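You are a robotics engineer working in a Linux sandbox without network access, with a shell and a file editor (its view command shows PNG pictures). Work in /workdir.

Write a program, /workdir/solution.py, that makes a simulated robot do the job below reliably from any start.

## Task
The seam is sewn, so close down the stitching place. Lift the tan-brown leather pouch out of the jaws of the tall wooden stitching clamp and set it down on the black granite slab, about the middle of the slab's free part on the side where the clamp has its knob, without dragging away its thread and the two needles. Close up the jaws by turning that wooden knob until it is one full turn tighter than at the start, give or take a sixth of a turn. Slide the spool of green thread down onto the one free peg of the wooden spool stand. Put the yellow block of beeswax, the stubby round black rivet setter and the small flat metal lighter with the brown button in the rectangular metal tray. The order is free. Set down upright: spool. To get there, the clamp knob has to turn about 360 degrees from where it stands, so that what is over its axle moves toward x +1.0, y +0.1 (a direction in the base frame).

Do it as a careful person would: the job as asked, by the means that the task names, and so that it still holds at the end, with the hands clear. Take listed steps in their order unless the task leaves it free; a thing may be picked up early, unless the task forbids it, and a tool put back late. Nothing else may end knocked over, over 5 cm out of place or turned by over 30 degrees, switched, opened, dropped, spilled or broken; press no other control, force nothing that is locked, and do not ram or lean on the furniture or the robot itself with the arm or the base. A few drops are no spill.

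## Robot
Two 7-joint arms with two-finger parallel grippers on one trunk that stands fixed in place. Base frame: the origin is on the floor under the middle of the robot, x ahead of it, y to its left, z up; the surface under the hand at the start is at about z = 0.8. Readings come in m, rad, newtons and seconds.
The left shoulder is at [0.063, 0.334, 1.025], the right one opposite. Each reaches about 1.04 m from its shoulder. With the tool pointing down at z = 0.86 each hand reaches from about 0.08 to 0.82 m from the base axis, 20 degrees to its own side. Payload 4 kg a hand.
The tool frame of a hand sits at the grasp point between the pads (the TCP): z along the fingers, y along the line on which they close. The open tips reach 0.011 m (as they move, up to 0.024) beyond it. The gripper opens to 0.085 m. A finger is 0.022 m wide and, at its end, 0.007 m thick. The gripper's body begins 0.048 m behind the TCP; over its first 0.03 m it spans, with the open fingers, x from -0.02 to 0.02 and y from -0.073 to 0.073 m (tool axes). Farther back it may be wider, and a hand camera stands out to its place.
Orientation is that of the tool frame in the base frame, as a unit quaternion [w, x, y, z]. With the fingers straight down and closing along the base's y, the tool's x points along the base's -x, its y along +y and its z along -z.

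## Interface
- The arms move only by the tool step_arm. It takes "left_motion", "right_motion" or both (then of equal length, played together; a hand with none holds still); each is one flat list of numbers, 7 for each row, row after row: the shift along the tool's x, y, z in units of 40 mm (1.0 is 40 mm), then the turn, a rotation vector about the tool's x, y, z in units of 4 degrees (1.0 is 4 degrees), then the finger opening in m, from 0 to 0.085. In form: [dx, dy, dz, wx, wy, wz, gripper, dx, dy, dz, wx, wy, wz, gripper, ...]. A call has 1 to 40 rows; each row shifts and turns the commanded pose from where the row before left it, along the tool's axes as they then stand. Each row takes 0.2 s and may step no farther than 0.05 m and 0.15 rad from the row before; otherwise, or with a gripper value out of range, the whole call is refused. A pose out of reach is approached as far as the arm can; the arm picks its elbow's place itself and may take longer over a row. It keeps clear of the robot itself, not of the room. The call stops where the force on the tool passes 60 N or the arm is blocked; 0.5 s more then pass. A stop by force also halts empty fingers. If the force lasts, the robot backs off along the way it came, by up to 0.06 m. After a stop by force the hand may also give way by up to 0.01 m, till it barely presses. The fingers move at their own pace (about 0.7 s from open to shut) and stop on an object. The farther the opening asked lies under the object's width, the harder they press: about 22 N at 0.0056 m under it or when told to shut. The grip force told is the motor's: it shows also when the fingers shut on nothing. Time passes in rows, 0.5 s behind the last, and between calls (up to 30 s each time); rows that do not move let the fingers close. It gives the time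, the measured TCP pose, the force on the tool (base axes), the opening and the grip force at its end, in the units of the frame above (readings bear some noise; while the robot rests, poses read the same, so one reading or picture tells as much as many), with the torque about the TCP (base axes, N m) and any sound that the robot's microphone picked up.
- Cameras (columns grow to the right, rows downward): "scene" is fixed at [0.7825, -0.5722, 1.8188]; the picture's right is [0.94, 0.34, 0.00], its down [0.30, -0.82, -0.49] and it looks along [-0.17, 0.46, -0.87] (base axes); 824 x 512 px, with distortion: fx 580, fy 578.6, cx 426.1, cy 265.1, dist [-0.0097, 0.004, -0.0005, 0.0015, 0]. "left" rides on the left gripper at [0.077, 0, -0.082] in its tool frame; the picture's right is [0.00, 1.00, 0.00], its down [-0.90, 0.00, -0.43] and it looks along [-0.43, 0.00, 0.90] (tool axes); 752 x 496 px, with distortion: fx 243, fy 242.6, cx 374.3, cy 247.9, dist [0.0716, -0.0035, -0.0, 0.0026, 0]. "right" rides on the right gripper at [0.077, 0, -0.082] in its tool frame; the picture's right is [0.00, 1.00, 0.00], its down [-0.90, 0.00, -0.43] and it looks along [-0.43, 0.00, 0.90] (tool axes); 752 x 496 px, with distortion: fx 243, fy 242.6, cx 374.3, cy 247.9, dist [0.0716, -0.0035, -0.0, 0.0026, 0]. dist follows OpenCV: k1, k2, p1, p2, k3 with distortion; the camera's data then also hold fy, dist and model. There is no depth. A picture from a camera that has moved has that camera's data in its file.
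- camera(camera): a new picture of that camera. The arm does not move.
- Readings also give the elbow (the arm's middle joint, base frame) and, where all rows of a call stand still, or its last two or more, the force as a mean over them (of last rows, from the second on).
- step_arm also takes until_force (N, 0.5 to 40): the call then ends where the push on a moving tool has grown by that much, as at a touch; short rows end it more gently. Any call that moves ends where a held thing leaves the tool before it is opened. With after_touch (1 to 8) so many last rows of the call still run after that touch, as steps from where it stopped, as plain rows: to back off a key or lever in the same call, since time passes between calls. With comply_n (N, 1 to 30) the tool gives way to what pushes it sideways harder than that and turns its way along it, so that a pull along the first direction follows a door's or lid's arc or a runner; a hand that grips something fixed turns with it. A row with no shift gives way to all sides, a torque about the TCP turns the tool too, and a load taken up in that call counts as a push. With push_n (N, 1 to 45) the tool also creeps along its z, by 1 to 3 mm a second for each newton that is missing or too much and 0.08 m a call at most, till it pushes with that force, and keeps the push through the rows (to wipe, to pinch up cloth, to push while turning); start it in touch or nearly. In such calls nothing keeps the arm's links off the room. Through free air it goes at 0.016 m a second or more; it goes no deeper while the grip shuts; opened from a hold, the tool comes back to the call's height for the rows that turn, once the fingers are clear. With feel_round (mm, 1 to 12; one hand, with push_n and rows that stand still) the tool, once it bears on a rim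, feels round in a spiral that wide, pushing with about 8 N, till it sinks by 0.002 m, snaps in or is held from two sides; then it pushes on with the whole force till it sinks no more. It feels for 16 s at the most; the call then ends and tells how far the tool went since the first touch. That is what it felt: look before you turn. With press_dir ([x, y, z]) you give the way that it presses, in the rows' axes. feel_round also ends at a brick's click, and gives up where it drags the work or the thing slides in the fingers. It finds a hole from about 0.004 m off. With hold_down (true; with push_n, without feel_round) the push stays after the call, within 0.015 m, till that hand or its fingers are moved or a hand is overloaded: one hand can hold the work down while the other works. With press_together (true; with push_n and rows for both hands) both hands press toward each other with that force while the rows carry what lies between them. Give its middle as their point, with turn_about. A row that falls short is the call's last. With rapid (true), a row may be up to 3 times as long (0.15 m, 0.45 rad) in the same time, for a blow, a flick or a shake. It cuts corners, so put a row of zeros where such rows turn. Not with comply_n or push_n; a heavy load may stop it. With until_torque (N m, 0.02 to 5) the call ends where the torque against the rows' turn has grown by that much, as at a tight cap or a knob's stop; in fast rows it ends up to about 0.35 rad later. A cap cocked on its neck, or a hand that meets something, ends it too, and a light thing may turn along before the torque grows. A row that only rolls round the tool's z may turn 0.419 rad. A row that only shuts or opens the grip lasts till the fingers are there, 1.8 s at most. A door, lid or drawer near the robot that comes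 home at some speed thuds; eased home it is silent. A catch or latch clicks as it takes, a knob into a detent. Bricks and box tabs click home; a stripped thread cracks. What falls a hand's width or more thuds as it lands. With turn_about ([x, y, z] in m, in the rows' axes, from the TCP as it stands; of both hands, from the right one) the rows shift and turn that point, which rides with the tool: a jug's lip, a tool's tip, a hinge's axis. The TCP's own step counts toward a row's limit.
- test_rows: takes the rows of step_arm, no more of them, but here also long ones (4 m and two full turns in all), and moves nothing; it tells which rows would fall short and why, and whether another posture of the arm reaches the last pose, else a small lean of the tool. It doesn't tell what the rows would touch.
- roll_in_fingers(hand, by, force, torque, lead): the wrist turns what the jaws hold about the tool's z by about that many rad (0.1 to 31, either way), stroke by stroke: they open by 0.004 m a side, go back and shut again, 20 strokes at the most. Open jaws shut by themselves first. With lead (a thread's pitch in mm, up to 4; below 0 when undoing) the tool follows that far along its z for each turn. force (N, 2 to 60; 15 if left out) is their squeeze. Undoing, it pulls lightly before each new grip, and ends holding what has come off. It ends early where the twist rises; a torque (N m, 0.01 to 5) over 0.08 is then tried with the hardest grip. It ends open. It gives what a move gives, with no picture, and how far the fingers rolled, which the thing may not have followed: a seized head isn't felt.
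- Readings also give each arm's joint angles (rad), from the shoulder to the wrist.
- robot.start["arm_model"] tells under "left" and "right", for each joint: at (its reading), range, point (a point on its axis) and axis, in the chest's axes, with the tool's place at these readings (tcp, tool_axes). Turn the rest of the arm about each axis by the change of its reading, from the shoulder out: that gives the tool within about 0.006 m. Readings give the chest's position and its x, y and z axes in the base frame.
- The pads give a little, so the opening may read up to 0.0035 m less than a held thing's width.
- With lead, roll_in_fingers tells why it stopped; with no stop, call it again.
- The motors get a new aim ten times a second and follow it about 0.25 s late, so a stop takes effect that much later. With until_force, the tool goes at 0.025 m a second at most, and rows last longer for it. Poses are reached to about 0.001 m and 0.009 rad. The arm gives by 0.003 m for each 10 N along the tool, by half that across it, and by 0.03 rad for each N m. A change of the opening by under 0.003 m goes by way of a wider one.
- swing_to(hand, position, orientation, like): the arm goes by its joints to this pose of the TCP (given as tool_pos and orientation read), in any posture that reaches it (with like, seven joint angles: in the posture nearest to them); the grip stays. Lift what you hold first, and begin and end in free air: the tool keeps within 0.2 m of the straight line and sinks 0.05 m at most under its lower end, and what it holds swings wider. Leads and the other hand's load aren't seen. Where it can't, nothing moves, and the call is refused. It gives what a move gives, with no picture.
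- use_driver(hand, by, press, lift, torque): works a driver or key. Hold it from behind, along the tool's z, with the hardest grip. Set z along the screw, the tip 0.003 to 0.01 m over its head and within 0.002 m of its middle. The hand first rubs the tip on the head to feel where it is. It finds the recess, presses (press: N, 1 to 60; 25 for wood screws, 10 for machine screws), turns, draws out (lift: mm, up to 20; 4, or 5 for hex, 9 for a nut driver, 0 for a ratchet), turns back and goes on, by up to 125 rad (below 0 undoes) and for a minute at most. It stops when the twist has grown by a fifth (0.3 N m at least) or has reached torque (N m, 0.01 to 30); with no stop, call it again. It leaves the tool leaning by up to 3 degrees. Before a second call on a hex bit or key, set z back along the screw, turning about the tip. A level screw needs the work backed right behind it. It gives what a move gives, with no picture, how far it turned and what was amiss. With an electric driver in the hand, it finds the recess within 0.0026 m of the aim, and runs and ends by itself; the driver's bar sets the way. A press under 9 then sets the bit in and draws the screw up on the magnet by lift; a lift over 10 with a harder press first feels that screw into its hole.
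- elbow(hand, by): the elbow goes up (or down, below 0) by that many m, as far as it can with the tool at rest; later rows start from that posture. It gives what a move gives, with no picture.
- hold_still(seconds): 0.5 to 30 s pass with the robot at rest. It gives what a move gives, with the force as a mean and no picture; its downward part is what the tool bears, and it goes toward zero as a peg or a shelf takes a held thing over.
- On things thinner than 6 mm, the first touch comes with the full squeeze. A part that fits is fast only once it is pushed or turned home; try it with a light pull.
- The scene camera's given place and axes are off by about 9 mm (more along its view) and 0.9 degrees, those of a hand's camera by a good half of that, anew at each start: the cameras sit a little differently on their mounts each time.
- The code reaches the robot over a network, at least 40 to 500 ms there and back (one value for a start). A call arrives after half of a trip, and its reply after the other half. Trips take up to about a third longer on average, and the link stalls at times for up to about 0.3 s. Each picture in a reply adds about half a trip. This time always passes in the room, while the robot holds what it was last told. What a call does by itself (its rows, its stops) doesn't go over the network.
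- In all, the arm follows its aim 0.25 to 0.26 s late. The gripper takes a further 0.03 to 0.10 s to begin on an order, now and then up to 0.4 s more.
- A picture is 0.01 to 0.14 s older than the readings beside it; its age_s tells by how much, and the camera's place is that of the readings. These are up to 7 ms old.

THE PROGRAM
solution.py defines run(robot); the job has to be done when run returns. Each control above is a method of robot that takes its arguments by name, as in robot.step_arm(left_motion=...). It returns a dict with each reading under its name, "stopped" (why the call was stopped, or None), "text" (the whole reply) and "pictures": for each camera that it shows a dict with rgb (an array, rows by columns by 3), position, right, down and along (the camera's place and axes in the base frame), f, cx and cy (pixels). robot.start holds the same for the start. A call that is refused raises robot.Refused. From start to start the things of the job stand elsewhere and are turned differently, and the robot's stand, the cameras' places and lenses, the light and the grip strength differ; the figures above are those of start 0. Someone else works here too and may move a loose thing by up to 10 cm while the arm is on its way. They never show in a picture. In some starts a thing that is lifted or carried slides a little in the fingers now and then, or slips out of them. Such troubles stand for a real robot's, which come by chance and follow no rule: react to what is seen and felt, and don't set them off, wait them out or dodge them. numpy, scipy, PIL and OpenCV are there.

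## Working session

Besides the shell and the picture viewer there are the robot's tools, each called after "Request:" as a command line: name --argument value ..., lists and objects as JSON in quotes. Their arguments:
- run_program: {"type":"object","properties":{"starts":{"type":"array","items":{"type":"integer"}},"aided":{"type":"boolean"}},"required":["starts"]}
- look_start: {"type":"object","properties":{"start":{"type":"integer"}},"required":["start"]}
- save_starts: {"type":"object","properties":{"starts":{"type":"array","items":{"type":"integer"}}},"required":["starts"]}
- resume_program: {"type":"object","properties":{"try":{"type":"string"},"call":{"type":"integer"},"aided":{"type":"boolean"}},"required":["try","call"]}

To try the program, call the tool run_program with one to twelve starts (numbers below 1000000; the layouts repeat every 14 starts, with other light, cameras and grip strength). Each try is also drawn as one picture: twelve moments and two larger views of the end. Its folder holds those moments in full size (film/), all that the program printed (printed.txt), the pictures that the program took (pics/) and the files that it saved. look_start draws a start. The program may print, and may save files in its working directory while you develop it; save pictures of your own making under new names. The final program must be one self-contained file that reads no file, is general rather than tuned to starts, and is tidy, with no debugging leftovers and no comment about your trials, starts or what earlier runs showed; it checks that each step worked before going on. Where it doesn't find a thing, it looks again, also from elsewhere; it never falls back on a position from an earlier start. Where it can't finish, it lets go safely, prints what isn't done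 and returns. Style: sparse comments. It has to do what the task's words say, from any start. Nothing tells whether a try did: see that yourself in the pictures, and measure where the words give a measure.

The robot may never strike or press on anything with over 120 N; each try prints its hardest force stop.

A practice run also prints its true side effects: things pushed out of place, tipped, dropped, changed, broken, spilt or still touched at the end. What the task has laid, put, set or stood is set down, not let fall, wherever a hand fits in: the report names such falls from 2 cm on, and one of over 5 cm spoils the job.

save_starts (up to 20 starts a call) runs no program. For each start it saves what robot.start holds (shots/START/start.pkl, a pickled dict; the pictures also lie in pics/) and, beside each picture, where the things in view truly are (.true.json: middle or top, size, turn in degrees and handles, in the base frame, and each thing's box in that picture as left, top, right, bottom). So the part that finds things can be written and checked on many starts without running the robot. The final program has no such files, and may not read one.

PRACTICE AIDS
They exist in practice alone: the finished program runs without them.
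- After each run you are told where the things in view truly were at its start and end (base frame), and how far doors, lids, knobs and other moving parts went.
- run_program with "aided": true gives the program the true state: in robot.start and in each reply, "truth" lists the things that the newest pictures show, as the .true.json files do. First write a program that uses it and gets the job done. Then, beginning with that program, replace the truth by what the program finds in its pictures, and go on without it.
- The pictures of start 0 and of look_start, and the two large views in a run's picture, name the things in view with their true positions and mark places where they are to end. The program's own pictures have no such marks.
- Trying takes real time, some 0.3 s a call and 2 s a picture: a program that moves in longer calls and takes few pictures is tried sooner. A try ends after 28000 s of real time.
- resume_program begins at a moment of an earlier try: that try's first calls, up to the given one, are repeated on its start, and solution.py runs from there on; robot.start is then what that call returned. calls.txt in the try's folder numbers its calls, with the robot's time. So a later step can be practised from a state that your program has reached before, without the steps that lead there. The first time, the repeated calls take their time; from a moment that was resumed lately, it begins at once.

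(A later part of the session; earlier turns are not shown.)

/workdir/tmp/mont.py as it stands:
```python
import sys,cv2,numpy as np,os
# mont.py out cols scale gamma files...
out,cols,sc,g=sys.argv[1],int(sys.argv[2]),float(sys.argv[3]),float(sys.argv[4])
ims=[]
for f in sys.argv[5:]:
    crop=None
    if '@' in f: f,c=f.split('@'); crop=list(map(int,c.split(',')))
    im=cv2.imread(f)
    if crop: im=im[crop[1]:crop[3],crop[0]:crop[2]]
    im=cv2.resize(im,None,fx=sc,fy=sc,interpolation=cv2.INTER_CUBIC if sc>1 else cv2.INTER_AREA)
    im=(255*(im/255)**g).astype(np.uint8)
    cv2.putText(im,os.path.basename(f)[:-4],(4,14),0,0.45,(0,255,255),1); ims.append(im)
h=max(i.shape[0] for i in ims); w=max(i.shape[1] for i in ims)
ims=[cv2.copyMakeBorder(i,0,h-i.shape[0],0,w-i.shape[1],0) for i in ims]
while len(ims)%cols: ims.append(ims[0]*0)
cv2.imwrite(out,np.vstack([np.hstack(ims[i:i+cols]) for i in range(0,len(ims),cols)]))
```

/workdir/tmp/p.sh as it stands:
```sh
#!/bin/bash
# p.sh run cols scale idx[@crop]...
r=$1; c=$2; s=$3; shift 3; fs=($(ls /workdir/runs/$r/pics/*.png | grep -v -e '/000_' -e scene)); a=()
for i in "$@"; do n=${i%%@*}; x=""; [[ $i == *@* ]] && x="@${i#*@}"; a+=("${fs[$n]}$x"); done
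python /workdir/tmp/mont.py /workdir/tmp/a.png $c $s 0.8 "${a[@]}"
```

Request:
run_program --starts '[280000,280001,280002,280003,280004,280005,280006,280007,280008,280010,280011,280012]'

```text
start 280000: the program ran to its end; ended at 566 s after 246 calls; force stops 0; side effects: none; picture: runs/019_start280000/film.png
truly, at the start (base frame, m): unstitched key pouch middle [0.905, -0.003, 1.06], turned -87.0 degrees; granite slab east end top [0.96, -0.125, 0.83], turned -90.0 degrees; clamp knob middle [0.76, -0.047, 0.88], turned to 0.0 degrees (shut -660.0, open 1800.0); thread spool middle [0.544, 0.35, 0.823], turned 22.0 degrees; sixth spool peg top [0.45, -0.05, 0.814], turned -90.0 degrees; beeswax block middle [0.649, 0.224, 0.809], turned -83.0 degrees; scrap tray top [0.549, -0.376, 0.804], turned -88.0 degrees; rivet setter middle [0.855, -0.213, 0.81], turned -85.0 degrees; scrap tray middle [0.549, -0.376, 0.815], turned -88.0 degrees; mini lighter middle [0.637, -0.244, 0.806], turned 100.0 degrees; thread spool middle [0.45, 0.13, 0.837], turned -50.0 degrees; thread spool middle [0.45, 0.07, 0.837], turned -30.0 degrees; thread spool middle [0.45, 0.19, 0.837], turned -70.0 degrees; thread spool middle [0.45, 0.01, 0.837], turned -10.0 degrees; thread spool middle [0.45, 0.25, 0.837], turned -90.0 degrees; spool stand middle [0.45, 0.1, 0.831], turned -90.0 degrees
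truly, at the end (base frame, m): unstitched key pouch middle [0.956, -0.119, 0.837], turned 3.0 degrees; granite slab east end top [0.96, -0.125, 0.83], turned -90.0 degrees; clamp knob middle [0.76, -0.044, 0.88], turned to -359.3 degrees (shut -660.0, open 1800.0); thread spool middle [0.45, -0.052, 0.837], turned 63.0 degrees; sixth spool peg top [0.45, -0.05, 0.814], turned -90.0 degrees; beeswax block middle [0.57, -0.396, 0.813], turned -93.0 degrees; scrap tray top [0.546, -0.377, 0.804], turned -88.0 degrees; rivet setter middle [0.532, -0.373, 0.814], turned 3.0 degrees; scrap tray middle [0.546, -0.377, 0.815], turned -88.0 degrees; mini lighter middle [0.562, -0.34, 0.81], turned 89.0 degrees; thread spool middle [0.45, 0.25, 0.837], turned -90.0 degrees; lighter button middle [0.545, -0.347, 0.81], slid to -0.0 (shut 0.0, open 0.003)
truly, parts that move: clamp knob turns from -660 (shut) to 1800 (open) degrees: 0 at the start, -359.3 to 0.2 on the way, -359.3 at the end; lighter button slides from 0 (shut) to 3 (open) mm: -0 at the start, -0 to -0 on the way, -0 at the end; moving jaw slides from -6 (shut) to 15 (open) mm: 0 at the start, -3 to 0 on the way, -3 at the end

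start 280001: the program ran to its end; ended at 504 s after 236 calls; force stops 0; side effects: none; picture: runs/019_start280001/film.png
truly, at the start (base frame, m): unstitched key pouch middle [0.855, 0.147, 1.06], turned -87.0 degrees; granite slab east end top [0.91, 0.025, 0.83], turned -90.0 degrees; clamp knob middle [0.71, 0.103, 0.88], turned to 0.0 degrees (shut -660.0, open 1800.0); thread spool middle [0.523, 0.276, 0.823], turned 69.0 degrees; sixth spool peg top [0.4, 0.1, 0.814], turned -90.0 degrees; beeswax block middle [0.646, 0.358, 0.809], turned 131.0 degrees; scrap tray top [0.42, -0.277, 0.804], turned 166.0 degrees; rivet setter middle [0.805, -0.063, 0.81], turned -85.0 degrees; scrap tray middle [0.42, -0.277, 0.815], turned 166.0 degrees; mini lighter middle [0.356, -0.097, 0.806], turned 60.0 degrees; thread spool middle [0.4, 0.16, 0.837], turned -10.0 degrees; thread spool middle [0.4, 0.22, 0.837], turned -30.0 degrees; thread spool middle [0.4, 0.28, 0.837], turned -50.0 degrees; spool stand middle [0.4, 0.25, 0.831], turned -90.0 degrees; thread spool middle [0.4, 0.34, 0.837], turned -70.0 degrees; lighter button middle [0.338, -0.094, 0.806], slid to -0.0 (shut 0.0, open 0.003)
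truly, at the end (base frame, m): unstitched key pouch middle [0.904, 0.02, 0.837], turned -25.0 degrees; granite slab east end top [0.91, 0.025, 0.83], turned -90.0 degrees; clamp knob middle [0.71, 0.106, 0.88], turned to -358.7 degrees (shut -660.0, open 1800.0); thread spool middle [0.401, 0.1, 0.837], turned 109.0 degrees; sixth spool peg top [0.4, 0.1, 0.814], turned -90.0 degrees; beeswax block middle [0.448, -0.271, 0.813], turned 76.0 degrees; scrap tray top [0.418, -0.276, 0.804], turned 166.0 degrees; rivet setter middle [0.404, -0.289, 0.814], turned 166.0 degrees; scrap tray middle [0.418, -0.276, 0.815], turned 166.0 degrees; mini lighter middle [0.387, -0.252, 0.81], turned -14.0 degrees; thread spool middle [0.4, 0.4, 0.837], turned -90.0 degrees; thread spool middle [0.4, 0.34, 0.837], turned -70.0 degrees; thread spool middle [0.4, 0.28, 0.837], turned -50.0 degrees; thread spool middle [0.4, 0.22, 0.837], turned -30.0 degrees; glue brush middle [0.58, 0.55, 0.805], turned -86.0 degrees; spool stand middle [0.4, 0.25, 0.831], turned -90.0 degrees
truly, parts that move: clamp knob turns from -660 (shut) to 1800 (open) degrees: 0 at the start, -358.7 to 0.1 on the way, -358.7 at the end; lighter button slides from 0 (shut) to 3 (open) mm: -0 at the start, -0 to -0 on the way, -0 at the end; moving jaw slides from -6 (shut) to 15 (open) mm: 0 at the start, -3 to 0 on the way, -3 at the end; orange pouch flap turns from 0 (shut) to 165 (open) degrees: -0 at the start, -0 to -0 on the way, -0 at the end

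start 280002: the program ran to its end; ended at 565 s after 225 calls; force stops 0; side effects: none; picture: runs/019_start280002/film.png
truly, at the start (base frame, m): unstitched key pouch middle [0.755, 0.047, 1.06], turned -87.0 degrees; granite slab east end top [0.81, -0.075, 0.83], turned -90.0 degrees; clamp knob middle [0.61, 0.003, 0.88], turned to 0.0 degrees (shut -660.0, open 1800.0); thread spool middle [0.384, 0.11, 0.823], turned -72.0 degrees; sixth spool peg top [0.3, 0.0, 0.814], turned -90.0 degrees; beeswax block middle [0.445, 0.229, 0.809], turned 173.0 degrees; scrap tray top [0.249, -0.294, 0.804], turned 63.0 degrees; rivet setter middle [0.705, -0.163, 0.81], turned -85.0 degrees; scrap tray middle [0.249, -0.294, 0.815], turned 63.0 degrees; mini lighter middle [0.323, -0.064, 0.806], turned 97.0 degrees; thread spool middle [0.3, 0.12, 0.837], turned -30.0 degrees; thread spool middle [0.3, 0.06, 0.837], turned -10.0 degrees; thread spool middle [0.3, 0.18, 0.837], turned -50.0 degrees; lighter button middle [0.307, -0.073, 0.806], slid to -0.0 (shut 0.0, open 0.003); thread spool middle [0.3, 0.24, 0.837], turned -70.0 degrees; spool stand middle [0.3, 0.15, 0.831], turned -90.0 degrees
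truly, at the end (base frame, m): unstitched key pouch middle [0.811, -0.079, 0.837], turned 11.0 degrees; granite slab east end top [0.81, -0.075, 0.83], turned -90.0 degrees; clamp knob middle [0.61, 0.006, 0.88], turned to -360.6 degrees (shut -660.0, open 1800.0); thread spool middle [0.301, -0.002, 0.837], turned -2.0 degrees; sixth spool peg top [0.3, 0.0, 0.814], turned -90.0 degrees; beeswax block middle [0.246, -0.325, 0.813], turned 154.0 degrees; scrap tray top [0.248, -0.296, 0.804], turned 63.0 degrees; rivet setter middle [0.256, -0.28, 0.814], turned 63.0 degrees; scrap tray middle [0.248, -0.296, 0.815], turned 63.0 degrees; mini lighter middle [0.271, -0.257, 0.81], turned 63.0 degrees; sanding block middle [0.505, -0.47, 0.815], turned -85.0 degrees; thread spool middle [0.3, 0.3, 0.837], turned -90.0 degrees; glue brush middle [0.48, 0.45, 0.805], turned -86.0 degrees; wool dauber middle [0.537, -0.343, 0.807], turned 112.0 degrees; thread spool middle [0.3, 0.24, 0.837], turned -70.0 degrees; edge slicker middle [0.538, -0.62, 0.812], turned -8.0 degrees
truly, parts that move: clamp knob turns from -660 (shut) to 1800 (open) degrees: 0 at the start, -360.7 to 0.1 on the way, -360.6 at the end; lighter button slides from 0 (shut) to 3 (open) mm: -0 at the start, -0 to 0.3 on the way, -0 at the end; moving jaw slides from -6 (shut) to 15 (open) mm: 0 at the start, -3 to 0 on the way, -3 at the end

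start 280003: the program ran to its end; ended at 535 s after 239 calls; force stops 0; side effects: none; picture: runs/019_start280003/film.png
truly, at the start (base frame, m): unstitched key pouch middle [0.805, -0.003, 1.06], turned -87.0 degrees; granite slab east end top [0.86, -0.125, 0.83], turned -90.0 degrees; clamp knob middle [0.66, -0.047, 0.88], turned to 0.0 degrees (shut -660.0, open 1800.0); thread spool middle [0.437, 0.114, 0.823], turned -169.0 degrees; sixth spool peg top [0.35, -0.05, 0.814], turned -90.0 degrees; beeswax block middle [0.419, 0.22, 0.809], turned -94.0 degrees; scrap tray top [0.291, -0.201, 0.804], turned -48.0 degrees; rivet setter middle [0.755, -0.213, 0.81], turned -85.0 degrees; scrap tray middle [0.291, -0.201, 0.815], turned -48.0 degrees; mini lighter middle [0.478, -0.027, 0.806], turned 169.0 degrees; thread spool middle [0.35, 0.13, 0.837], turned -50.0 degrees; thread spool middle [0.35, 0.07, 0.837], turned -30.0 degrees; thread spool middle [0.35, 0.19, 0.837], turned -70.0 degrees; thread spool middle [0.35, 0.01, 0.837], turned -10.0 degrees; thread spool middle [0.35, 0.25, 0.837], turned -90.0 degrees; spool stand middle [0.35, 0.1, 0.831], turned -90.0 degrees
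truly, at the end (base frame, m): unstitched key pouch middle [0.856, -0.123, 0.837], turned -16.0 degrees; granite slab east end top [0.86, -0.125, 0.83], turned -90.0 degrees; clamp knob middle [0.66, -0.044, 0.88], turned to -358.5 degrees (shut -660.0, open 1800.0); thread spool middle [0.351, -0.05, 0.837], turned -99.0 degrees; sixth spool peg top [0.35, -0.05, 0.814], turned -90.0 degrees; beeswax block middle [0.317, -0.218, 0.813], turned -137.0 degrees; scrap tray top [0.287, -0.204, 0.804], turned -47.0 degrees; rivet setter middle [0.258, -0.18, 0.814], turned 133.0 degrees; scrap tray middle [0.287, -0.204, 0.815], turned -47.0 degrees; mini lighter middle [0.296, -0.166, 0.81], turned -142.0 degrees; sanding block middle [0.555, -0.52, 0.815], turned -85.0 degrees; thread spool middle [0.35, 0.25, 0.837], turned -90.0 degrees; wool dauber middle [0.587, -0.393, 0.807], turned 112.0 degrees; glue brush middle [0.53, 0.4, 0.805], turned -86.0 degrees; bone folder middle [0.56, 0.56, 0.803], turned -82.0 degrees; wool dauber middle [0.602, -0.344, 0.807], turned 120.0 degrees
truly, parts that move: clamp knob turns from -660 (shut) to 1800 (open) degrees: 0 at the start, -358.5 to 0.5 on the way, -358.5 at the end; lighter button slides from 0 (shut) to 3 (open) mm: -0 at the start, -0 to 0.4 on the way, -0 at the end; moving jaw slides from -6 (shut) to 15 (open) mm: 0 at the start, -3 to 0 on the way, -3 at the end

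start 280004: the program ran to its end; ended at 1001 s after 429 calls; force stops 0; side effects: none; picture: runs/019_start280004/film.png
truly, at the start (base frame, m): unstitched key pouch middle [0.756, 0.347, 1.06], turned -87.0 degrees; granite slab east end top [0.81, 0.225, 0.83], turned -90.0 degrees; clamp knob middle [0.61, 0.303, 0.88], turned to 0.0 degrees (shut -660.0, open 1800.0); thread spool middle [0.32, 0.691, 0.823], turned -21.0 degrees; sixth spool peg top [0.3, 0.3, 0.814], turned -90.0 degrees; beeswax block middle [0.422, 0.645, 0.809], turned -143.0 degrees; scrap tray top [0.237, -0.06, 0.804], turned 5.0 degrees; rivet setter middle [0.705, 0.137, 0.81], turned -85.0 degrees; scrap tray middle [0.237, -0.06, 0.815], turned 5.0 degrees; mini lighter middle [0.383, 0.291, 0.806], turned 104.0 degrees; thread spool middle [0.3, 0.42, 0.837], turned -30.0 degrees; thread spool middle [0.3, 0.48, 0.837], turned -50.0 degrees; thread spool middle [0.3, 0.36, 0.837], turned -10.0 degrees; thread spool middle [0.3, 0.54, 0.837], turned -70.0 degrees; spool stand middle [0.3, 0.45, 0.831], turned -90.0 degrees; thread spool middle [0.3, 0.6, 0.837], turned -90.0 degrees
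truly, at the end (base frame, m): unstitched key pouch middle [0.806, 0.226, 0.837], turned -11.0 degrees; granite slab east end top [0.81, 0.225, 0.83], turned -90.0 degrees; clamp knob middle [0.61, 0.306, 0.88], turned to -358.9 degrees (shut -660.0, open 1800.0); thread spool middle [0.392, 0.509, 0.823], turned -14.0 degrees; sixth spool peg top [0.298, 0.315, 0.814], turned -87.0 degrees; beeswax block middle [0.263, -0.044, 0.813], turned 95.0 degrees; scrap tray top [0.237, -0.06, 0.804], turned 5.0 degrees; rivet setter middle [0.23, -0.06, 0.814], turned 6.0 degrees; scrap tray middle [0.237, -0.06, 0.815], turned 5.0 degrees; mini lighter middle [0.2, -0.047, 0.81], turned 5.0 degrees; thread spool middle [0.29, 0.493, 0.837], turned -48.0 degrees; thread spool middle [0.292, 0.434, 0.837], turned -28.0 degrees; thread spool middle [0.287, 0.553, 0.837], turned -67.0 degrees; thread spool middle [0.295, 0.374, 0.837], turned -8.0 degrees; thread spool middle [0.28, 0.614, 0.837], turned -31.0 degrees; spool stand middle [0.29, 0.465, 0.831], turned -87.0 degrees
truly, parts that move: clamp knob turns from -660 (shut) to 1800 (open) degrees: 0 at the start, -358.9 to 0 on the way, -358.9 at the end; lighter button slides from 0 (shut) to 3 (open) mm: -0 at the start, -0 to -0 on the way, -0 at the end; moving jaw slides from -6 (shut) to 15 (open) mm: 0 at the start, -3 to 0 on the way, -3 at the end
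While trying to put the spool on its peg: the spool stand is not where it was
While trying to put the spool on its peg: the left arm stopped: stopped in row 16 (left hand): the held thing left the tool; the commanded pose is now the measured one
While trying to put the spool on its peg: the spool stand is not where it was
While trying to put the spool on its peg: the spool stand is not where it was
While trying to put the spool on its peg: the spool stand is not where it was
While trying to put the spool on its peg: the spool stand is not where it was
Not done: put the spool on its peg

start 280005: the program ran to its end; ended at 465 s after 216 calls; force stops 0; side effects: none; picture: runs/019_start280005/film.png
truly, at the start (base frame, m): unstitched key pouch middle [0.755, 0.247, 1.06], turned -87.0 degrees; granite slab east end top [0.81, 0.125, 0.83], turned -90.0 degrees; clamp knob middle [0.61, 0.203, 0.88], turned to 0.0 degrees (shut -660.0, open 1800.0); thread spool middle [0.392, 0.312, 0.823], turned -106.0 degrees; sixth spool peg top [0.3, 0.2, 0.814], turned -90.0 degrees; beeswax block middle [0.428, 0.479, 0.809], turned -18.0 degrees; scrap tray top [0.357, -0.223, 0.804], turned -120.0 degrees; rivet setter middle [0.705, 0.037, 0.81], turned -85.0 degrees; scrap tray middle [0.357, -0.223, 0.815], turned -120.0 degrees; mini lighter middle [0.335, -0.105, 0.806], turned -34.0 degrees; thread spool middle [0.3, 0.26, 0.837], turned -10.0 degrees; lighter button middle [0.339, -0.087, 0.806], slid to -0.0 (shut 0.0, open 0.003); thread spool middle [0.3, 0.32, 0.837], turned -30.0 degrees; wool dauber middle [0.552, -0.094, 0.807], turned 120.0 degrees; wool dauber middle [0.537, -0.143, 0.807], turned 112.0 degrees; thread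 spool middle [0.3, 0.38, 0.837], turned -50.0 degrees
truly, at the end (base frame, m): unstitched key pouch middle [0.804, 0.127, 0.837], turned -14.0 degrees; granite slab east end top [0.81, 0.125, 0.83], turned -90.0 degrees; clamp knob middle [0.61, 0.206, 0.88], turned to -357.4 degrees (shut -660.0, open 1800.0); thread spool middle [0.301, 0.201, 0.837], turned -57.0 degrees; sixth spool peg top [0.3, 0.2, 0.814], turned -90.0 degrees; beeswax block middle [0.351, -0.25, 0.813], turned -28.0 degrees; scrap tray top [0.357, -0.22, 0.804], turned -120.0 degrees; rivet setter middle [0.354, -0.191, 0.814], turned 150.0 degrees; scrap tray middle [0.357, -0.22, 0.815], turned -120.0 degrees; mini lighter middle [0.389, -0.197, 0.81], turned -120.0 degrees; thread spool middle [0.3, 0.5, 0.837], turned -90.0 degrees; thread spool middle [0.3, 0.44, 0.837], turned -70.0 degrees; thread spool middle [0.3, 0.38, 0.837], turned -50.0 degrees; thread spool middle [0.3, 0.32, 0.837], turned -30.0 degrees; spool stand middle [0.3, 0.35, 0.831], turned -90.0 degrees; edge slicker middle [0.538, -0.42, 0.812], turned -8.0 degrees
truly, parts that move: clamp knob turns from -660 (shut) to 1800 (open) degrees: 0 at the start, -357.4 to 0.1 on the way, -357.4 at the end; lighter button slides from 0 (shut) to 3 (open) mm: -0 at the start, -0 to -0 on the way, -0 at the end; moving jaw slides from -6 (shut) to 15 (open) mm: 0 at the start, -3 to 0 on the way, -3 at the end

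start 280006: the program ran to its end; ended at 591 s after 234 calls; force stops 0; side effects: none; picture: runs/019_start280006/film.png
truly, at the start (base frame, m): unstitched key pouch middle [0.805, 0.297, 1.06], turned -87.0 degrees; granite slab east end top [0.86, 0.175, 0.83], turned -90.0 degrees; clamp knob middle [0.66, 0.253, 0.88], turned to 0.0 degrees (shut -660.0, open 1800.0); thread spool middle [0.453, 0.671, 0.823], turned -31.0 degrees; sixth spool peg top [0.35, 0.25, 0.814], turned -90.0 degrees; beeswax block middle [0.589, 0.552, 0.809], turned 12.0 degrees; scrap tray top [0.334, -0.061, 0.804], turned -57.0 degrees; rivet setter middle [0.755, 0.087, 0.81], turned -85.0 degrees; scrap tray middle [0.334, -0.061, 0.815], turned -57.0 degrees; mini lighter middle [0.464, -0.142, 0.806], turned -76.0 degrees; thread spool middle [0.35, 0.31, 0.837], turned -10.0 degrees; thread spool middle [0.35, 0.37, 0.837], turned -30.0 degrees; wool dauber middle [0.587, -0.093, 0.807], turned 112.0 degrees; wool dauber middle [0.602, -0.044, 0.807], turned 120.0 degrees; lighter button middle [0.479, -0.131, 0.806], slid to -0.0 (shut 0.0, open 0.003); thread spool middle [0.35, 0.43, 0.837], turned -50.0 degrees
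truly, at the end (base frame, m): unstitched key pouch middle [0.857, 0.177, 0.837], turned 9.0 degrees; granite slab east end top [0.86, 0.175, 0.83], turned -90.0 degrees; clamp knob middle [0.66, 0.256, 0.88], turned to -360.2 degrees (shut -660.0, open 1800.0); thread spool middle [0.353, 0.249, 0.837], turned -40.0 degrees; sixth spool peg top [0.35, 0.25, 0.814], turned -90.0 degrees; beeswax block middle [0.36, -0.079, 0.813], turned 32.0 degrees; scrap tray top [0.334, -0.061, 0.804], turned -57.0 degrees; rivet setter middle [0.33, -0.056, 0.814], turned -57.0 degrees; scrap tray middle [0.334, -0.061, 0.815], turned -57.0 degrees; mini lighter middle [0.329, -0.022, 0.81], turned -58.0 degrees; thread spool middle [0.35, 0.49, 0.837], turned -70.0 degrees; thread spool middle [0.35, 0.43, 0.837], turned -50.0 degrees; thread spool middle [0.35, 0.55, 0.837], turned -90.0 degrees; thread spool middle [0.35, 0.37, 0.837], turned -30.0 degrees; spool stand middle [0.35, 0.4, 0.831], turned -90.0 degrees; thread spool middle [0.35, 0.31, 0.837], turned -10.0 degrees
truly, parts that move: clamp knob turns from -660 (shut) to 1800 (open) degrees: 0 at the start, -360.4 to 0.2 on the way, -360.2 at the end; lighter button slides from 0 (shut) to 3 (open) mm: -0 at the start, -0 to -0 on the way, -0 at the end; moving jaw slides from -6 (shut) to 15 (open) mm: 0 at the start, -3 to 0 on the way, -3 at the end; orange pouch flap turns from 0 (shut) to 165 (open) degrees: -0 at the start, -0 to -0 on the way, -0 at the end

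start 280007: the program ran to its end; ended at 482 s after 229 calls; force stops 0; side effects: none; picture: runs/019_start280007/film.png
truly, at the start (base frame, m): unstitched key pouch middle [0.805, 0.297, 1.06], turned -87.0 degrees; granite slab east end top [0.86, 0.175, 0.83], turned -90.0 degrees; clamp knob middle [0.66, 0.253, 0.88], turned to 0.0 degrees (shut -660.0, open 1800.0); thread spool middle [0.447, 0.269, 0.823], turned 176.0 degrees; sixth spool peg top [0.35, 0.25, 0.814], turned -90.0 degrees; beeswax block middle [0.589, 0.604, 0.809], turned 67.0 degrees; scrap tray top [0.309, -0.111, 0.804], turned 117.0 degrees; rivet setter middle [0.755, 0.087, 0.81], turned -85.0 degrees; scrap tray middle [0.309, -0.111, 0.815], turned 117.0 degrees; mini lighter middle [0.456, 0.168, 0.806], turned -44.0 degrees; thread spool middle [0.35, 0.31, 0.837], turned -10.0 degrees; thread spool middle [0.35, 0.37, 0.837], turned -30.0 degrees; thread spool middle [0.35, 0.43, 0.837], turned -50.0 degrees; lighter button middle [0.463, 0.185, 0.806], slid to -0.0 (shut 0.0, open 0.003); spool stand middle [0.35, 0.4, 0.831], turned -90.0 degrees; wool dauber middle [0.587, -0.093, 0.807], turned 112.0 degrees
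truly, at the end (base frame, m): unstitched key pouch middle [0.858, 0.176, 0.837], turned -15.0 degrees; granite slab east end top [0.86, 0.175, 0.83], turned -90.0 degrees; clamp knob middle [0.66, 0.256, 0.88], turned to -360.6 degrees (shut -660.0, open 1800.0); thread spool middle [0.351, 0.25, 0.837], turned -134.0 degrees; sixth spool peg top [0.35, 0.25, 0.814], turned -90.0 degrees; beeswax block middle [0.33, -0.131, 0.813], turned 27.0 degrees; scrap tray top [0.309, -0.111, 0.804], turned 117.0 degrees; rivet setter middle [0.306, -0.102, 0.814], turned -63.0 degrees; scrap tray middle [0.309, -0.111, 0.815], turned 117.0 degrees; mini lighter middle [0.308, -0.071, 0.81], turned -63.0 degrees; thread spool middle [0.35, 0.49, 0.837], turned -70.0 degrees; thread spool middle [0.35, 0.43, 0.837], turned -50.0 degrees; thread spool middle [0.35, 0.55, 0.837], turned -90.0 degrees; thread spool middle [0.35, 0.37, 0.837], turned -30.0 degrees; spool stand middle [0.35, 0.4, 0.831], turned -90.0 degrees; thread spool middle [0.35, 0.31, 0.837], turned -10.0 degrees
truly, parts that move: clamp knob turns from -660 (shut) to 1800 (open) degrees: 0 at the start, -360.6 to 0.1 on the way, -360.6 at the end; lighter button slides from 0 (shut) to 3 (open) mm: -0 at the start, -0 to -0 on the way, -0 at the end; moving jaw slides from -6 (shut) to 15 (open) mm: 0 at the start, -3 to 0 on the way, -3 at the end; orange pouch flap turns from 0 (shut) to 165 (open) degrees: -0 at the start, -0 to -0 on the way, -0 at the end

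start 280008: the program ran to its end; ended at 562 s after 247 calls; force stops 0; side effects: none; picture: runs/019_start280008/film.png
truly, at the start (base frame, m): unstitched key pouch middle [0.755, 0.247, 1.06], turned -87.0 degrees; granite slab east end top [0.81, 0.125, 0.83], turned -90.0 degrees; clamp knob middle [0.61, 0.203, 0.88], turned to 0.0 degrees (shut -660.0, open 1800.0); thread spool middle [0.219, 0.442, 0.823], turned 132.0 degrees; sixth spool peg top [0.3, 0.2, 0.814], turned -90.0 degrees; beeswax block middle [0.57, 0.518, 0.809], turned 65.0 degrees; scrap tray top [0.341, -0.082, 0.804], turned -52.0 degrees; rivet setter middle [0.705, 0.037, 0.81], turned -85.0 degrees; scrap tray middle [0.341, -0.082, 0.815], turned -52.0 degrees; mini lighter middle [0.62, -0.04, 0.806], turned 36.0 degrees; thread spool middle [0.3, 0.26, 0.837], turned -10.0 degrees; thread spool middle [0.3, 0.32, 0.837], turned -30.0 degrees; wool dauber middle [0.552, -0.094, 0.807], turned 120.0 degrees; wool dauber middle [0.537, -0.143, 0.807], turned 112.0 degrees; moving jaw middle [0.659, 0.223, 0.935], slid to 0.0 (shut -0.006, open 0.015); thread spool middle [0.3, 0.38, 0.837], turned -50.0 degrees
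truly, at the end (base frame, m): unstitched key pouch middle [0.803, 0.127, 0.837], turned -11.0 degrees; granite slab east end top [0.81, 0.125, 0.83], turned -90.0 degrees; clamp knob middle [0.61, 0.206, 0.88], turned to -358.5 degrees (shut -660.0, open 1800.0); thread spool middle [0.301, 0.2, 0.837], turned 141.0 degrees; sixth spool peg top [0.3, 0.2, 0.814], turned -90.0 degrees; beeswax block middle [0.371, -0.095, 0.813], turned -143.0 degrees; scrap tray top [0.341, -0.082, 0.804], turned -52.0 degrees; rivet setter middle [0.341, -0.084, 0.814], turned 127.0 degrees; scrap tray middle [0.341, -0.082, 0.815], turned -52.0 degrees; mini lighter middle [0.331, -0.045, 0.81], turned 127.0 degrees; thread spool middle [0.3, 0.5, 0.837], turned -90.0 degrees; thread spool middle [0.3, 0.44, 0.837], turned -70.0 degrees; thread spool middle [0.3, 0.38, 0.837], turned -50.0 degrees; thread spool middle [0.3, 0.32, 0.837], turned -30.0 degrees; spool stand middle [0.3, 0.35, 0.831], turned -90.0 degrees; thread spool middle [0.3, 0.26, 0.837], turned -10.0 degrees
truly, parts that move: clamp knob turns from -660 (shut) to 1800 (open) degrees: 0 at the start, -358.5 to 0.1 on the way, -358.5 at the end; moving jaw slides from -6 (shut) to 15 (open) mm: 0 at the start, -3 to 0 on the way, -3 at the end; lighter button slides from 0 (shut) to 3 (open) mm: -0 at the start, -0 to -0 on the way, -0 at the end; orange pouch flap turns from 0 (shut) to 165 (open) degrees: -0 at the start, -0 to -0 on the way, -0 at the end
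While trying to put the spool on its peg: the right arm stopped: it fell short

start 280010: the program ran to its end; ended at 473 s after 220 calls; force stops 0; side effects: none; picture: runs/019_start280010/film.png
truly, at the start (base frame, m): unstitched key pouch middle [0.805, 0.247, 1.06], turned -87.0 degrees; granite slab east end top [0.86, 0.125, 0.83], turned -90.0 degrees; clamp knob middle [0.66, 0.203, 0.88], turned to 0.0 degrees (shut -660.0, open 1800.0); thread spool middle [0.464, 0.64, 0.823], turned 61.0 degrees; sixth spool peg top [0.35, 0.2, 0.814], turned -90.0 degrees; beeswax block middle [0.55, 0.402, 0.809], turned 174.0 degrees; scrap tray top [0.393, -0.143, 0.804], turned 75.0 degrees; rivet setter middle [0.755, 0.037, 0.81], turned -85.0 degrees; scrap tray middle [0.393, -0.143, 0.815], turned 75.0 degrees; mini lighter middle [0.367, 0.051, 0.806], turned -155.0 degrees; thread spool middle [0.35, 0.26, 0.837], turned -10.0 degrees; wool dauber middle [0.587, -0.143, 0.807], turned 112.0 degrees; thread spool middle [0.35, 0.32, 0.837], turned -30.0 degrees; wool dauber middle [0.602, -0.094, 0.807], turned 120.0 degrees; sanding block middle [0.555, -0.27, 0.815], turned -85.0 degrees; thread spool middle [0.35, 0.38, 0.837], turned -50.0 degrees
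truly, at the end (base frame, m): unstitched key pouch middle [0.857, 0.127, 0.837], turned -11.0 degrees; granite slab east end top [0.86, 0.125, 0.83], turned -90.0 degrees; clamp knob middle [0.66, 0.206, 0.88], turned to -359.0 degrees (shut -660.0, open 1800.0); thread spool middle [0.351, 0.2, 0.837], turned 70.0 degrees; sixth spool peg top [0.35, 0.2, 0.814], turned -90.0 degrees; beeswax block middle [0.398, -0.172, 0.813], turned 166.0 degrees; scrap tray top [0.393, -0.143, 0.804], turned 75.0 degrees; rivet setter middle [0.38, -0.129, 0.814], turned -104.0 degrees; scrap tray middle [0.393, -0.143, 0.815], turned 75.0 degrees; mini lighter middle [0.418, -0.113, 0.81], turned -105.0 degrees; thread spool middle [0.35, 0.5, 0.837], turned -90.0 degrees; thread spool middle [0.35, 0.44, 0.837], turned -70.0 degrees; thread spool middle [0.35, 0.38, 0.837], turned -50.0 degrees; thread spool middle [0.35, 0.32, 0.837], turned -30.0 degrees; spool stand middle [0.35, 0.35, 0.831], turned -90.0 degrees; thread spool middle [0.35, 0.26, 0.837], turned -10.0 degrees
truly, parts that move: clamp knob turns from -660 (shut) to 1800 (open) degrees: 0 at the start, -359 to 0.1 on the way, -359 at the end; lighter button slides from 0 (shut) to 3 (open) mm: -0 at the start, -0 to -0 on the way, -0 at the end; moving jaw slides from -6 (shut) to 15 (open) mm: 0 at the start, -3 to 0 on the way, -3 at the end

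start 280011: the program ran to its end; ended at 453 s after 213 calls; force stops 0; side effects: none; picture: runs/019_start280011/film.png
truly, at the start (base frame, m): unstitched key pouch middle [0.756, 0.347, 1.06], turned -87.0 degrees; granite slab east end top [0.81, 0.225, 0.83], turned -90.0 degrees; clamp knob middle [0.61, 0.303, 0.88], turned to 0.0 degrees (shut -660.0, open 1800.0); thread spool middle [0.388, 0.446, 0.823], turned -119.0 degrees; sixth spool peg top [0.3, 0.3, 0.814], turned -90.0 degrees; beeswax block middle [0.709, 0.663, 0.809], turned -11.0 degrees; scrap tray top [0.254, 0.158, 0.804], turned -132.0 degrees; rivet setter middle [0.705, 0.137, 0.81], turned -85.0 degrees; scrap tray middle [0.254, 0.158, 0.815], turned -132.0 degrees; mini lighter middle [0.529, 0.131, 0.806], turned 72.0 degrees; wool dauber middle [0.552, 0.006, 0.807], turned 120.0 degrees; wool dauber middle [0.537, -0.043, 0.807], turned 112.0 degrees; thread spool middle [0.3, 0.36, 0.837], turned -10.0 degrees; lighter button middle [0.511, 0.13, 0.806], slid to -0.0 (shut 0.0, open 0.003); thread spool middle [0.3, 0.42, 0.837], turned -30.0 degrees; thread spool middle [0.3, 0.48, 0.837], turned -50.0 degrees
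truly, at the end (base frame, m): unstitched key pouch middle [0.805, 0.23, 0.837], turned 10.0 degrees; granite slab east end top [0.81, 0.225, 0.83], turned -90.0 degrees; clamp knob middle [0.61, 0.306, 0.88], turned to -358.5 degrees (shut -660.0, open 1800.0); thread spool middle [0.302, 0.299, 0.837], turned -89.0 degrees; sixth spool peg top [0.3, 0.3, 0.814], turned -90.0 degrees; beeswax block middle [0.27, 0.187, 0.813], turned 48.0 degrees; scrap tray top [0.253, 0.157, 0.804], turned -132.0 degrees; rivet setter middle [0.257, 0.128, 0.814], turned -42.0 degrees; scrap tray middle [0.253, 0.157, 0.815], turned -132.0 degrees; mini lighter middle [0.219, 0.141, 0.81], turned 49.0 degrees; thread spool middle [0.3, 0.48, 0.837], turned -50.0 degrees; thread spool middle [0.3, 0.42, 0.837], turned -30.0 degrees; thread spool middle [0.3, 0.54, 0.837], turned -70.0 degrees; thread spool middle [0.3, 0.36, 0.837], turned -10.0 degrees; thread spool middle [0.3, 0.6, 0.837], turned -90.0 degrees; spool stand middle [0.3, 0.45, 0.831], turned -90.0 degrees
truly, parts that move: clamp knob turns from -660 (shut) to 1800 (open) degrees: 0 at the start, -358.5 to 0.1 on the way, -358.5 at the end; lighter button slides from 0 (shut) to 3 (open) mm: -0 at the start, -0 to -0 on the way, -0 at the end; moving jaw slides from -6 (shut) to 15 (open) mm: 0 at the start, -3 to 0 on the way, -3 at the end; orange pouch flap turns from 0 (shut) to 165 (open) degrees: -0 at the start, -0 to -0 on the way, -0 at the end

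start 280012: the program ran to its end; ended at 558 s after 238 calls; force stops 0; side effects: none; picture: runs/019_start280012/film.png
truly, at the start (base frame, m): unstitched key pouch middle [0.755, 0.047, 1.06], turned -87.0 degrees; granite slab east end top [0.81, -0.075, 0.83], turned -90.0 degrees; clamp knob middle [0.61, 0.003, 0.88], turned to 0.0 degrees (shut -660.0, open 1800.0); thread spool middle [0.423, 0.084, 0.823], turned -83.0 degrees; sixth spool peg top [0.3, 0.0, 0.814], turned -90.0 degrees; beeswax block middle [0.384, 0.141, 0.809], turned -166.0 degrees; scrap tray top [0.293, -0.295, 0.804], turned -83.0 degrees; rivet setter middle [0.705, -0.163, 0.81], turned -85.0 degrees; scrap tray middle [0.293, -0.295, 0.815], turned -83.0 degrees; mini lighter middle [0.52, -0.103, 0.806], turned 150.0 degrees; thread spool middle [0.3, 0.06, 0.837], turned -10.0 degrees; thread spool middle [0.3, 0.12, 0.837], turned -30.0 degrees; thread spool middle [0.3, 0.18, 0.837], turned -50.0 degrees; thread spool middle [0.3, 0.24, 0.837], turned -70.0 degrees; spool stand middle [0.3, 0.15, 0.831], turned -90.0 degrees; moving jaw middle [0.659, 0.023, 0.935], slid to 0.0 (shut -0.006, open 0.015)
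truly, at the end (base frame, m): unstitched key pouch middle [0.802, -0.07, 0.837], turned -11.0 degrees; granite slab east end top [0.81, -0.075, 0.83], turned -90.0 degrees; clamp knob middle [0.61, 0.006, 0.88], turned to -360.1 degrees (shut -660.0, open 1800.0); thread spool middle [0.302, 0.001, 0.837], turned 14.0 degrees; sixth spool peg top [0.3, 0.0, 0.814], turned -90.0 degrees; beeswax block middle [0.308, -0.323, 0.813], turned -173.0 degrees; scrap tray top [0.294, -0.296, 0.804], turned -83.0 degrees; rivet setter middle [0.295, -0.288, 0.814], turned -84.0 degrees; scrap tray middle [0.294, -0.296, 0.815], turned -83.0 degrees; mini lighter middle [0.306, -0.259, 0.81], turned -84.0 degrees; sanding block middle [0.505, -0.47, 0.815], turned -85.0 degrees; thread spool middle [0.3, 0.3, 0.837], turned -90.0 degrees; glue brush middle [0.48, 0.45, 0.805], turned -86.0 degrees; wool dauber middle [0.537, -0.343, 0.807], turned 112.0 degrees; edge slicker middle [0.538, -0.62, 0.812], turned -8.0 degrees; thread spool middle [0.3, 0.24, 0.837], turned -70.0 degrees
truly, parts that move: clamp knob turns from -660 (shut) to 1800 (open) degrees: 0 at the start, -360.2 to 0 on the way, -360.1 at the end; moving jaw slides from -6 (shut) to 15 (open) mm: 0 at the start, -3 to 0 on the way, -3 at the end; lighter button slides from 0 (shut) to 3 (open) mm: -0 at the start, -0 to -0 on the way, -0 at the end
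While trying to put the spool on its peg: the left arm stopped: stopped in row 14 (left hand): the held thing left the tool; the commanded pose is now the measured one
```

View /workdir/runs/019_start280004/film.png

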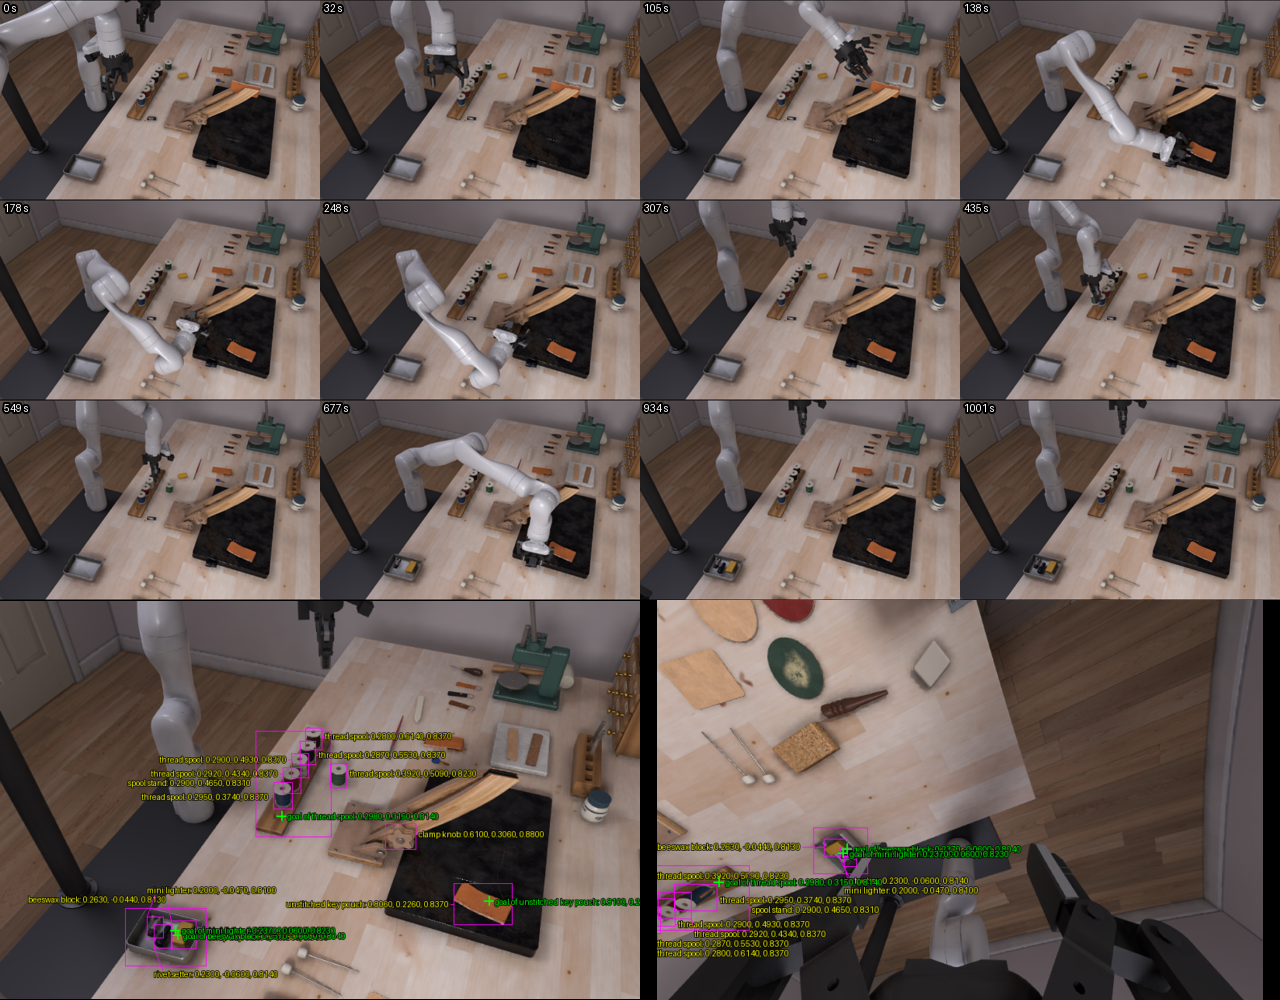

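```bash
cd /workdir && ls runs/019_start280004/pics/*.png | wc -l; ls runs/019_start280004/pics/*.png | sed -n 20,50p | xargs -n1 basename | tr '\n' ' '; cat runs/019_start280004/calls.txt | sed -n 100,175p | tr '\n' ';'
```

```text
115
098_left.png 109_left.png 119_left.png 129_left.png 138_left.png 147_left.png 158_left.png 162_left.png 165_left.png 167_left.png 169_left.png 171_left.png 175_right.png 177_right.png 179_right.png 181_right.png 184_right.png 187_left.png 189_left.png 192_left.png 194_left.png 197_right.png 199_right.png 201_right.png 204_right.png 208_left.png 214_left.png 220_left.png 227_left.png 229_left.png 232_left.png 100 240.1 s step_arm;101 241.4 s step_arm;102 243.8 s step_arm;103 245.8 s step_arm;104 248.3 s step_arm;105 248.5 s camera;106 250.2 s step_arm;107 251.5 s step_arm;108 254.4 s step_arm;109 255.8 s step_arm;110 258.1 s step_arm;111 259.3 s step_arm;112 261.8 s step_arm;113 262.1 s camera;114 263.8 s step_arm;115 265.1 s step_arm;116 268.0 s step_arm;117 269.4 s step_arm;118 271.7 s step_arm;119 273.3 s step_arm;120 275.8 s step_arm;121 276.0 s camera;122 277.6 s step_arm;123 279.0 s step_arm;124 280.3 s step_arm;125 281.7 s step_arm;126 284.6 s step_arm;127 286.7 s step_arm;128 289.0 s step_arm;129 291.0 s step_arm;130 293.5 s step_arm;131 293.7 s camera;132 295.1 s step_arm;133 300.3 s step_arm;134 303.1 s step_arm;135 303.3 s camera;136 306.8 s step_arm;137 307.1 s camera;138 311.4 s step_arm;139 311.6 s camera;140 315.9 s step_arm;141 316.1 s camera;142 320.3 s step_arm;143 320.5 s camera;144 324.0 s step_arm;145 326.8 s step_arm;146 327.0 s camera;147 330.5 s step_arm;148 330.8 s camera;149 335.1 s step_arm;150 335.3 s camera;151 339.6 s step_arm;152 339.8 s camera;153 343.9 s step_arm;154 344.2 s camera;155 347.7 s step_arm;156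 355.8 s step_arm;157 356.0 s camera;158 359.3 s step_arm;159 359.6 s camera;160 363.5 s step_arm;161 363.7 s camera;162 368.2 s step_arm;163 368.4 s camera;164 372.0 s step_arm;165 374.7 s step_arm;166 374.9 s camera;167 378.2 s step_arm;168 378.5 s camera;169 382.4 s step_arm;170 382.6 s camera;171 387.1 s step_arm;172 387.4 s camera;173 390.9 s step_arm;174 410.9 s step_arm;175 411.1 s camera;
```

```bash
cd /workdir && ls runs/019_start280004/pics/*.png | grep -v -e '/000_' -e scene | xargs -n1 basename | nl -v0 | tr '\n\t' '  ' | tr -s ' '; echo; grep camera runs/019_start280004/calls.txt | nl -v0 | awk '{printf "%s:%s@%s ", $1,$2,$3}'; tmp/p.sh 019_start280004 3 0.6 0 1 23 24 25 26
```

```text
 0 006_left.png 1 009_left.png 2 011_left.png 3 014_left.png 4 016_left.png 5 021_right.png 6 023_right.png 7 026_right.png 8 028_right.png 9 031_right.png 10 036_left.png 11 039_left.png 12 060_left.png 13 065_left.png 14 077_left.png 15 086_left.png 16 098_left.png 17 109_left.png 18 119_left.png 19 129_left.png 20 138_left.png 21 147_left.png 22 158_left.png 23 162_left.png 24 165_left.png 25 167_left.png 26 169_left.png 27 171_left.png 28 175_right.png 29 177_right.png 30 179_right.png 31 181_right.png 32 184_right.png 33 187_left.png 34 189_left.png 35 192_left.png 36 194_left.png 37 197_right.png 38 199_right.png 39 201_right.png 40 204_right.png 41 208_left.png 42 214_left.png 43 220_left.png 44 227_left.png 45 229_left.png 46 232_left.png 47 234_left.png 48 236_left.png 49 239_right.png 50 241_right.png 51 243_right.png 52 246_right.png 53 248_right.png 54 251_left.png 55 255_left.png 56 264_left.png 57 266_left.png 58 268_left.png 59 275_left.png 60 280_left.png 61 287_left.png 62 293_left.png 63 298_left.png 64 308_left.png 65 310_left.png 66 314_left.png 67 320_left.png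 68 330_left.png 69 332_left.png 70 336_left.png 71 342_left.png 72 351_left.png 73 356_left.png 74 358_left.png 75 360_left.png 76 362_left.png 77 364_left.png 78 367_right.png 79 369_right.png 80 372_right.png 81 374_right.png 82 376_right.png 83 379_left.png 84 385_left.png 85 391_left.png 86 399_left.png 87 401_left.png 88 403_left.png 89 405_left.png 90 407_left.png 91 411_right.png 92 413_right.png 93 415_right.png 94 417_right.png 95 419_right.png 96 422_left.png 97 427_left.png 98 433_left.png 99 440_left.png 100 442_left.png 101 444_left.png 102 446_left.png 103 448_left.png 104 452_right.png 105 454_right.png 106 456_right.png 107 458_right.png 108 460_right.png 109 463_left.png 110 467_left.png 111 473_left.png 
0:4@19.0 1:6@22.8 2:8@27.3 3:10@31.9 4:12@36.2 5:15@45.9 6:17@49.7 7:19@54.2 8:21@58.8 9:23@63.1 10:27@102.3 11:29@105.3 12:46@143.9 13:50@154.4 14:60@171.8 15:68@185.3 16:78@202.1 17:88@219.2 18:97@234.2 19:105@248.5 20:113@262.1 21:121@276.0 22:131@293.7 23:135@303.3 24:137@307.1 25:139@311.6 26:141@316.1 27:143@320.5 28:146@327.0 29:148@330.8 30:150@335.3 31:152@339.8 32:154@344.2 33:157@356.0 34:159@359.6 35:161@363.7 36:163@368.4 37:166@374.9 38:168@378.5 39:170@382.6 40:172@387.4 41:175@411.1 42:181@422.1 43:186@435.1 44:193@453.3 45:195@457.0 46:197@461.5 47:199@466.1 48:201@470.4 49:204@476.8 50:206@480.6 51:208@485.1 52:210@489.6 53:212@494.0 54:215@504.9 55:219@513.5 56:227@533.7 57:229@538.7 58:231@544.9 59:237@554.8 60:242@566.5 61:248@579.2 62:254@589.1 63:259@603.7 64:268@619.4 65:270@625.9 66:274@632.2 67:279@643.3 68:289@661.2 69:291@667.9 70:295@677.1 71:300@690.2 72:309@706.9 73:313@722.4 74:315@726.1 75:317@730.6 76:319@735.2 77:321@739.5 78:324@746.0 79:326@749.8 80:328@754.3 81:330@758.9 82:332@763.2 83:335@776.0 84:341@786.8 85:346@799.0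 86:354@817.9 87:356@821.7 88:358@826.3 89:360@830.9 90:362@835.2 91:365@841.9 92:367@845.6 93:369@850.2 94:371@854.7 95:373@859.1 96:376@872.2 97:381@882.0 98:386@893.8 99:393@910.5 100:395@914.3 101:397@918.8 102:399@923.3 103:401@927.7 104:404@934.2 105:406@937.9 106:408@942.5 107:410@947.0 108:412@951.4 109:415@965.5 110:419@974.5 111:424@986.5 
```

View /workdir/tmp/a.png

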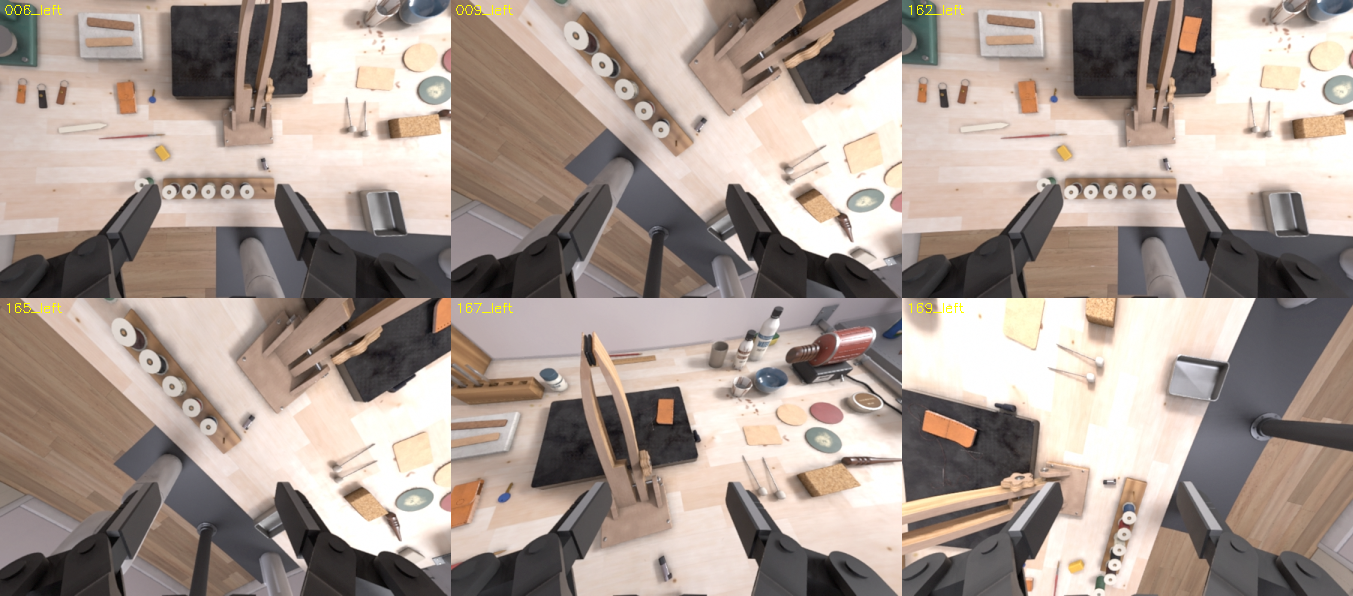

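```bash
cd /workdir && tmp/p.sh 019_start280004 3 0.6 33 34 35 36 41 42 43 54 55
```

```text
(no output)
```

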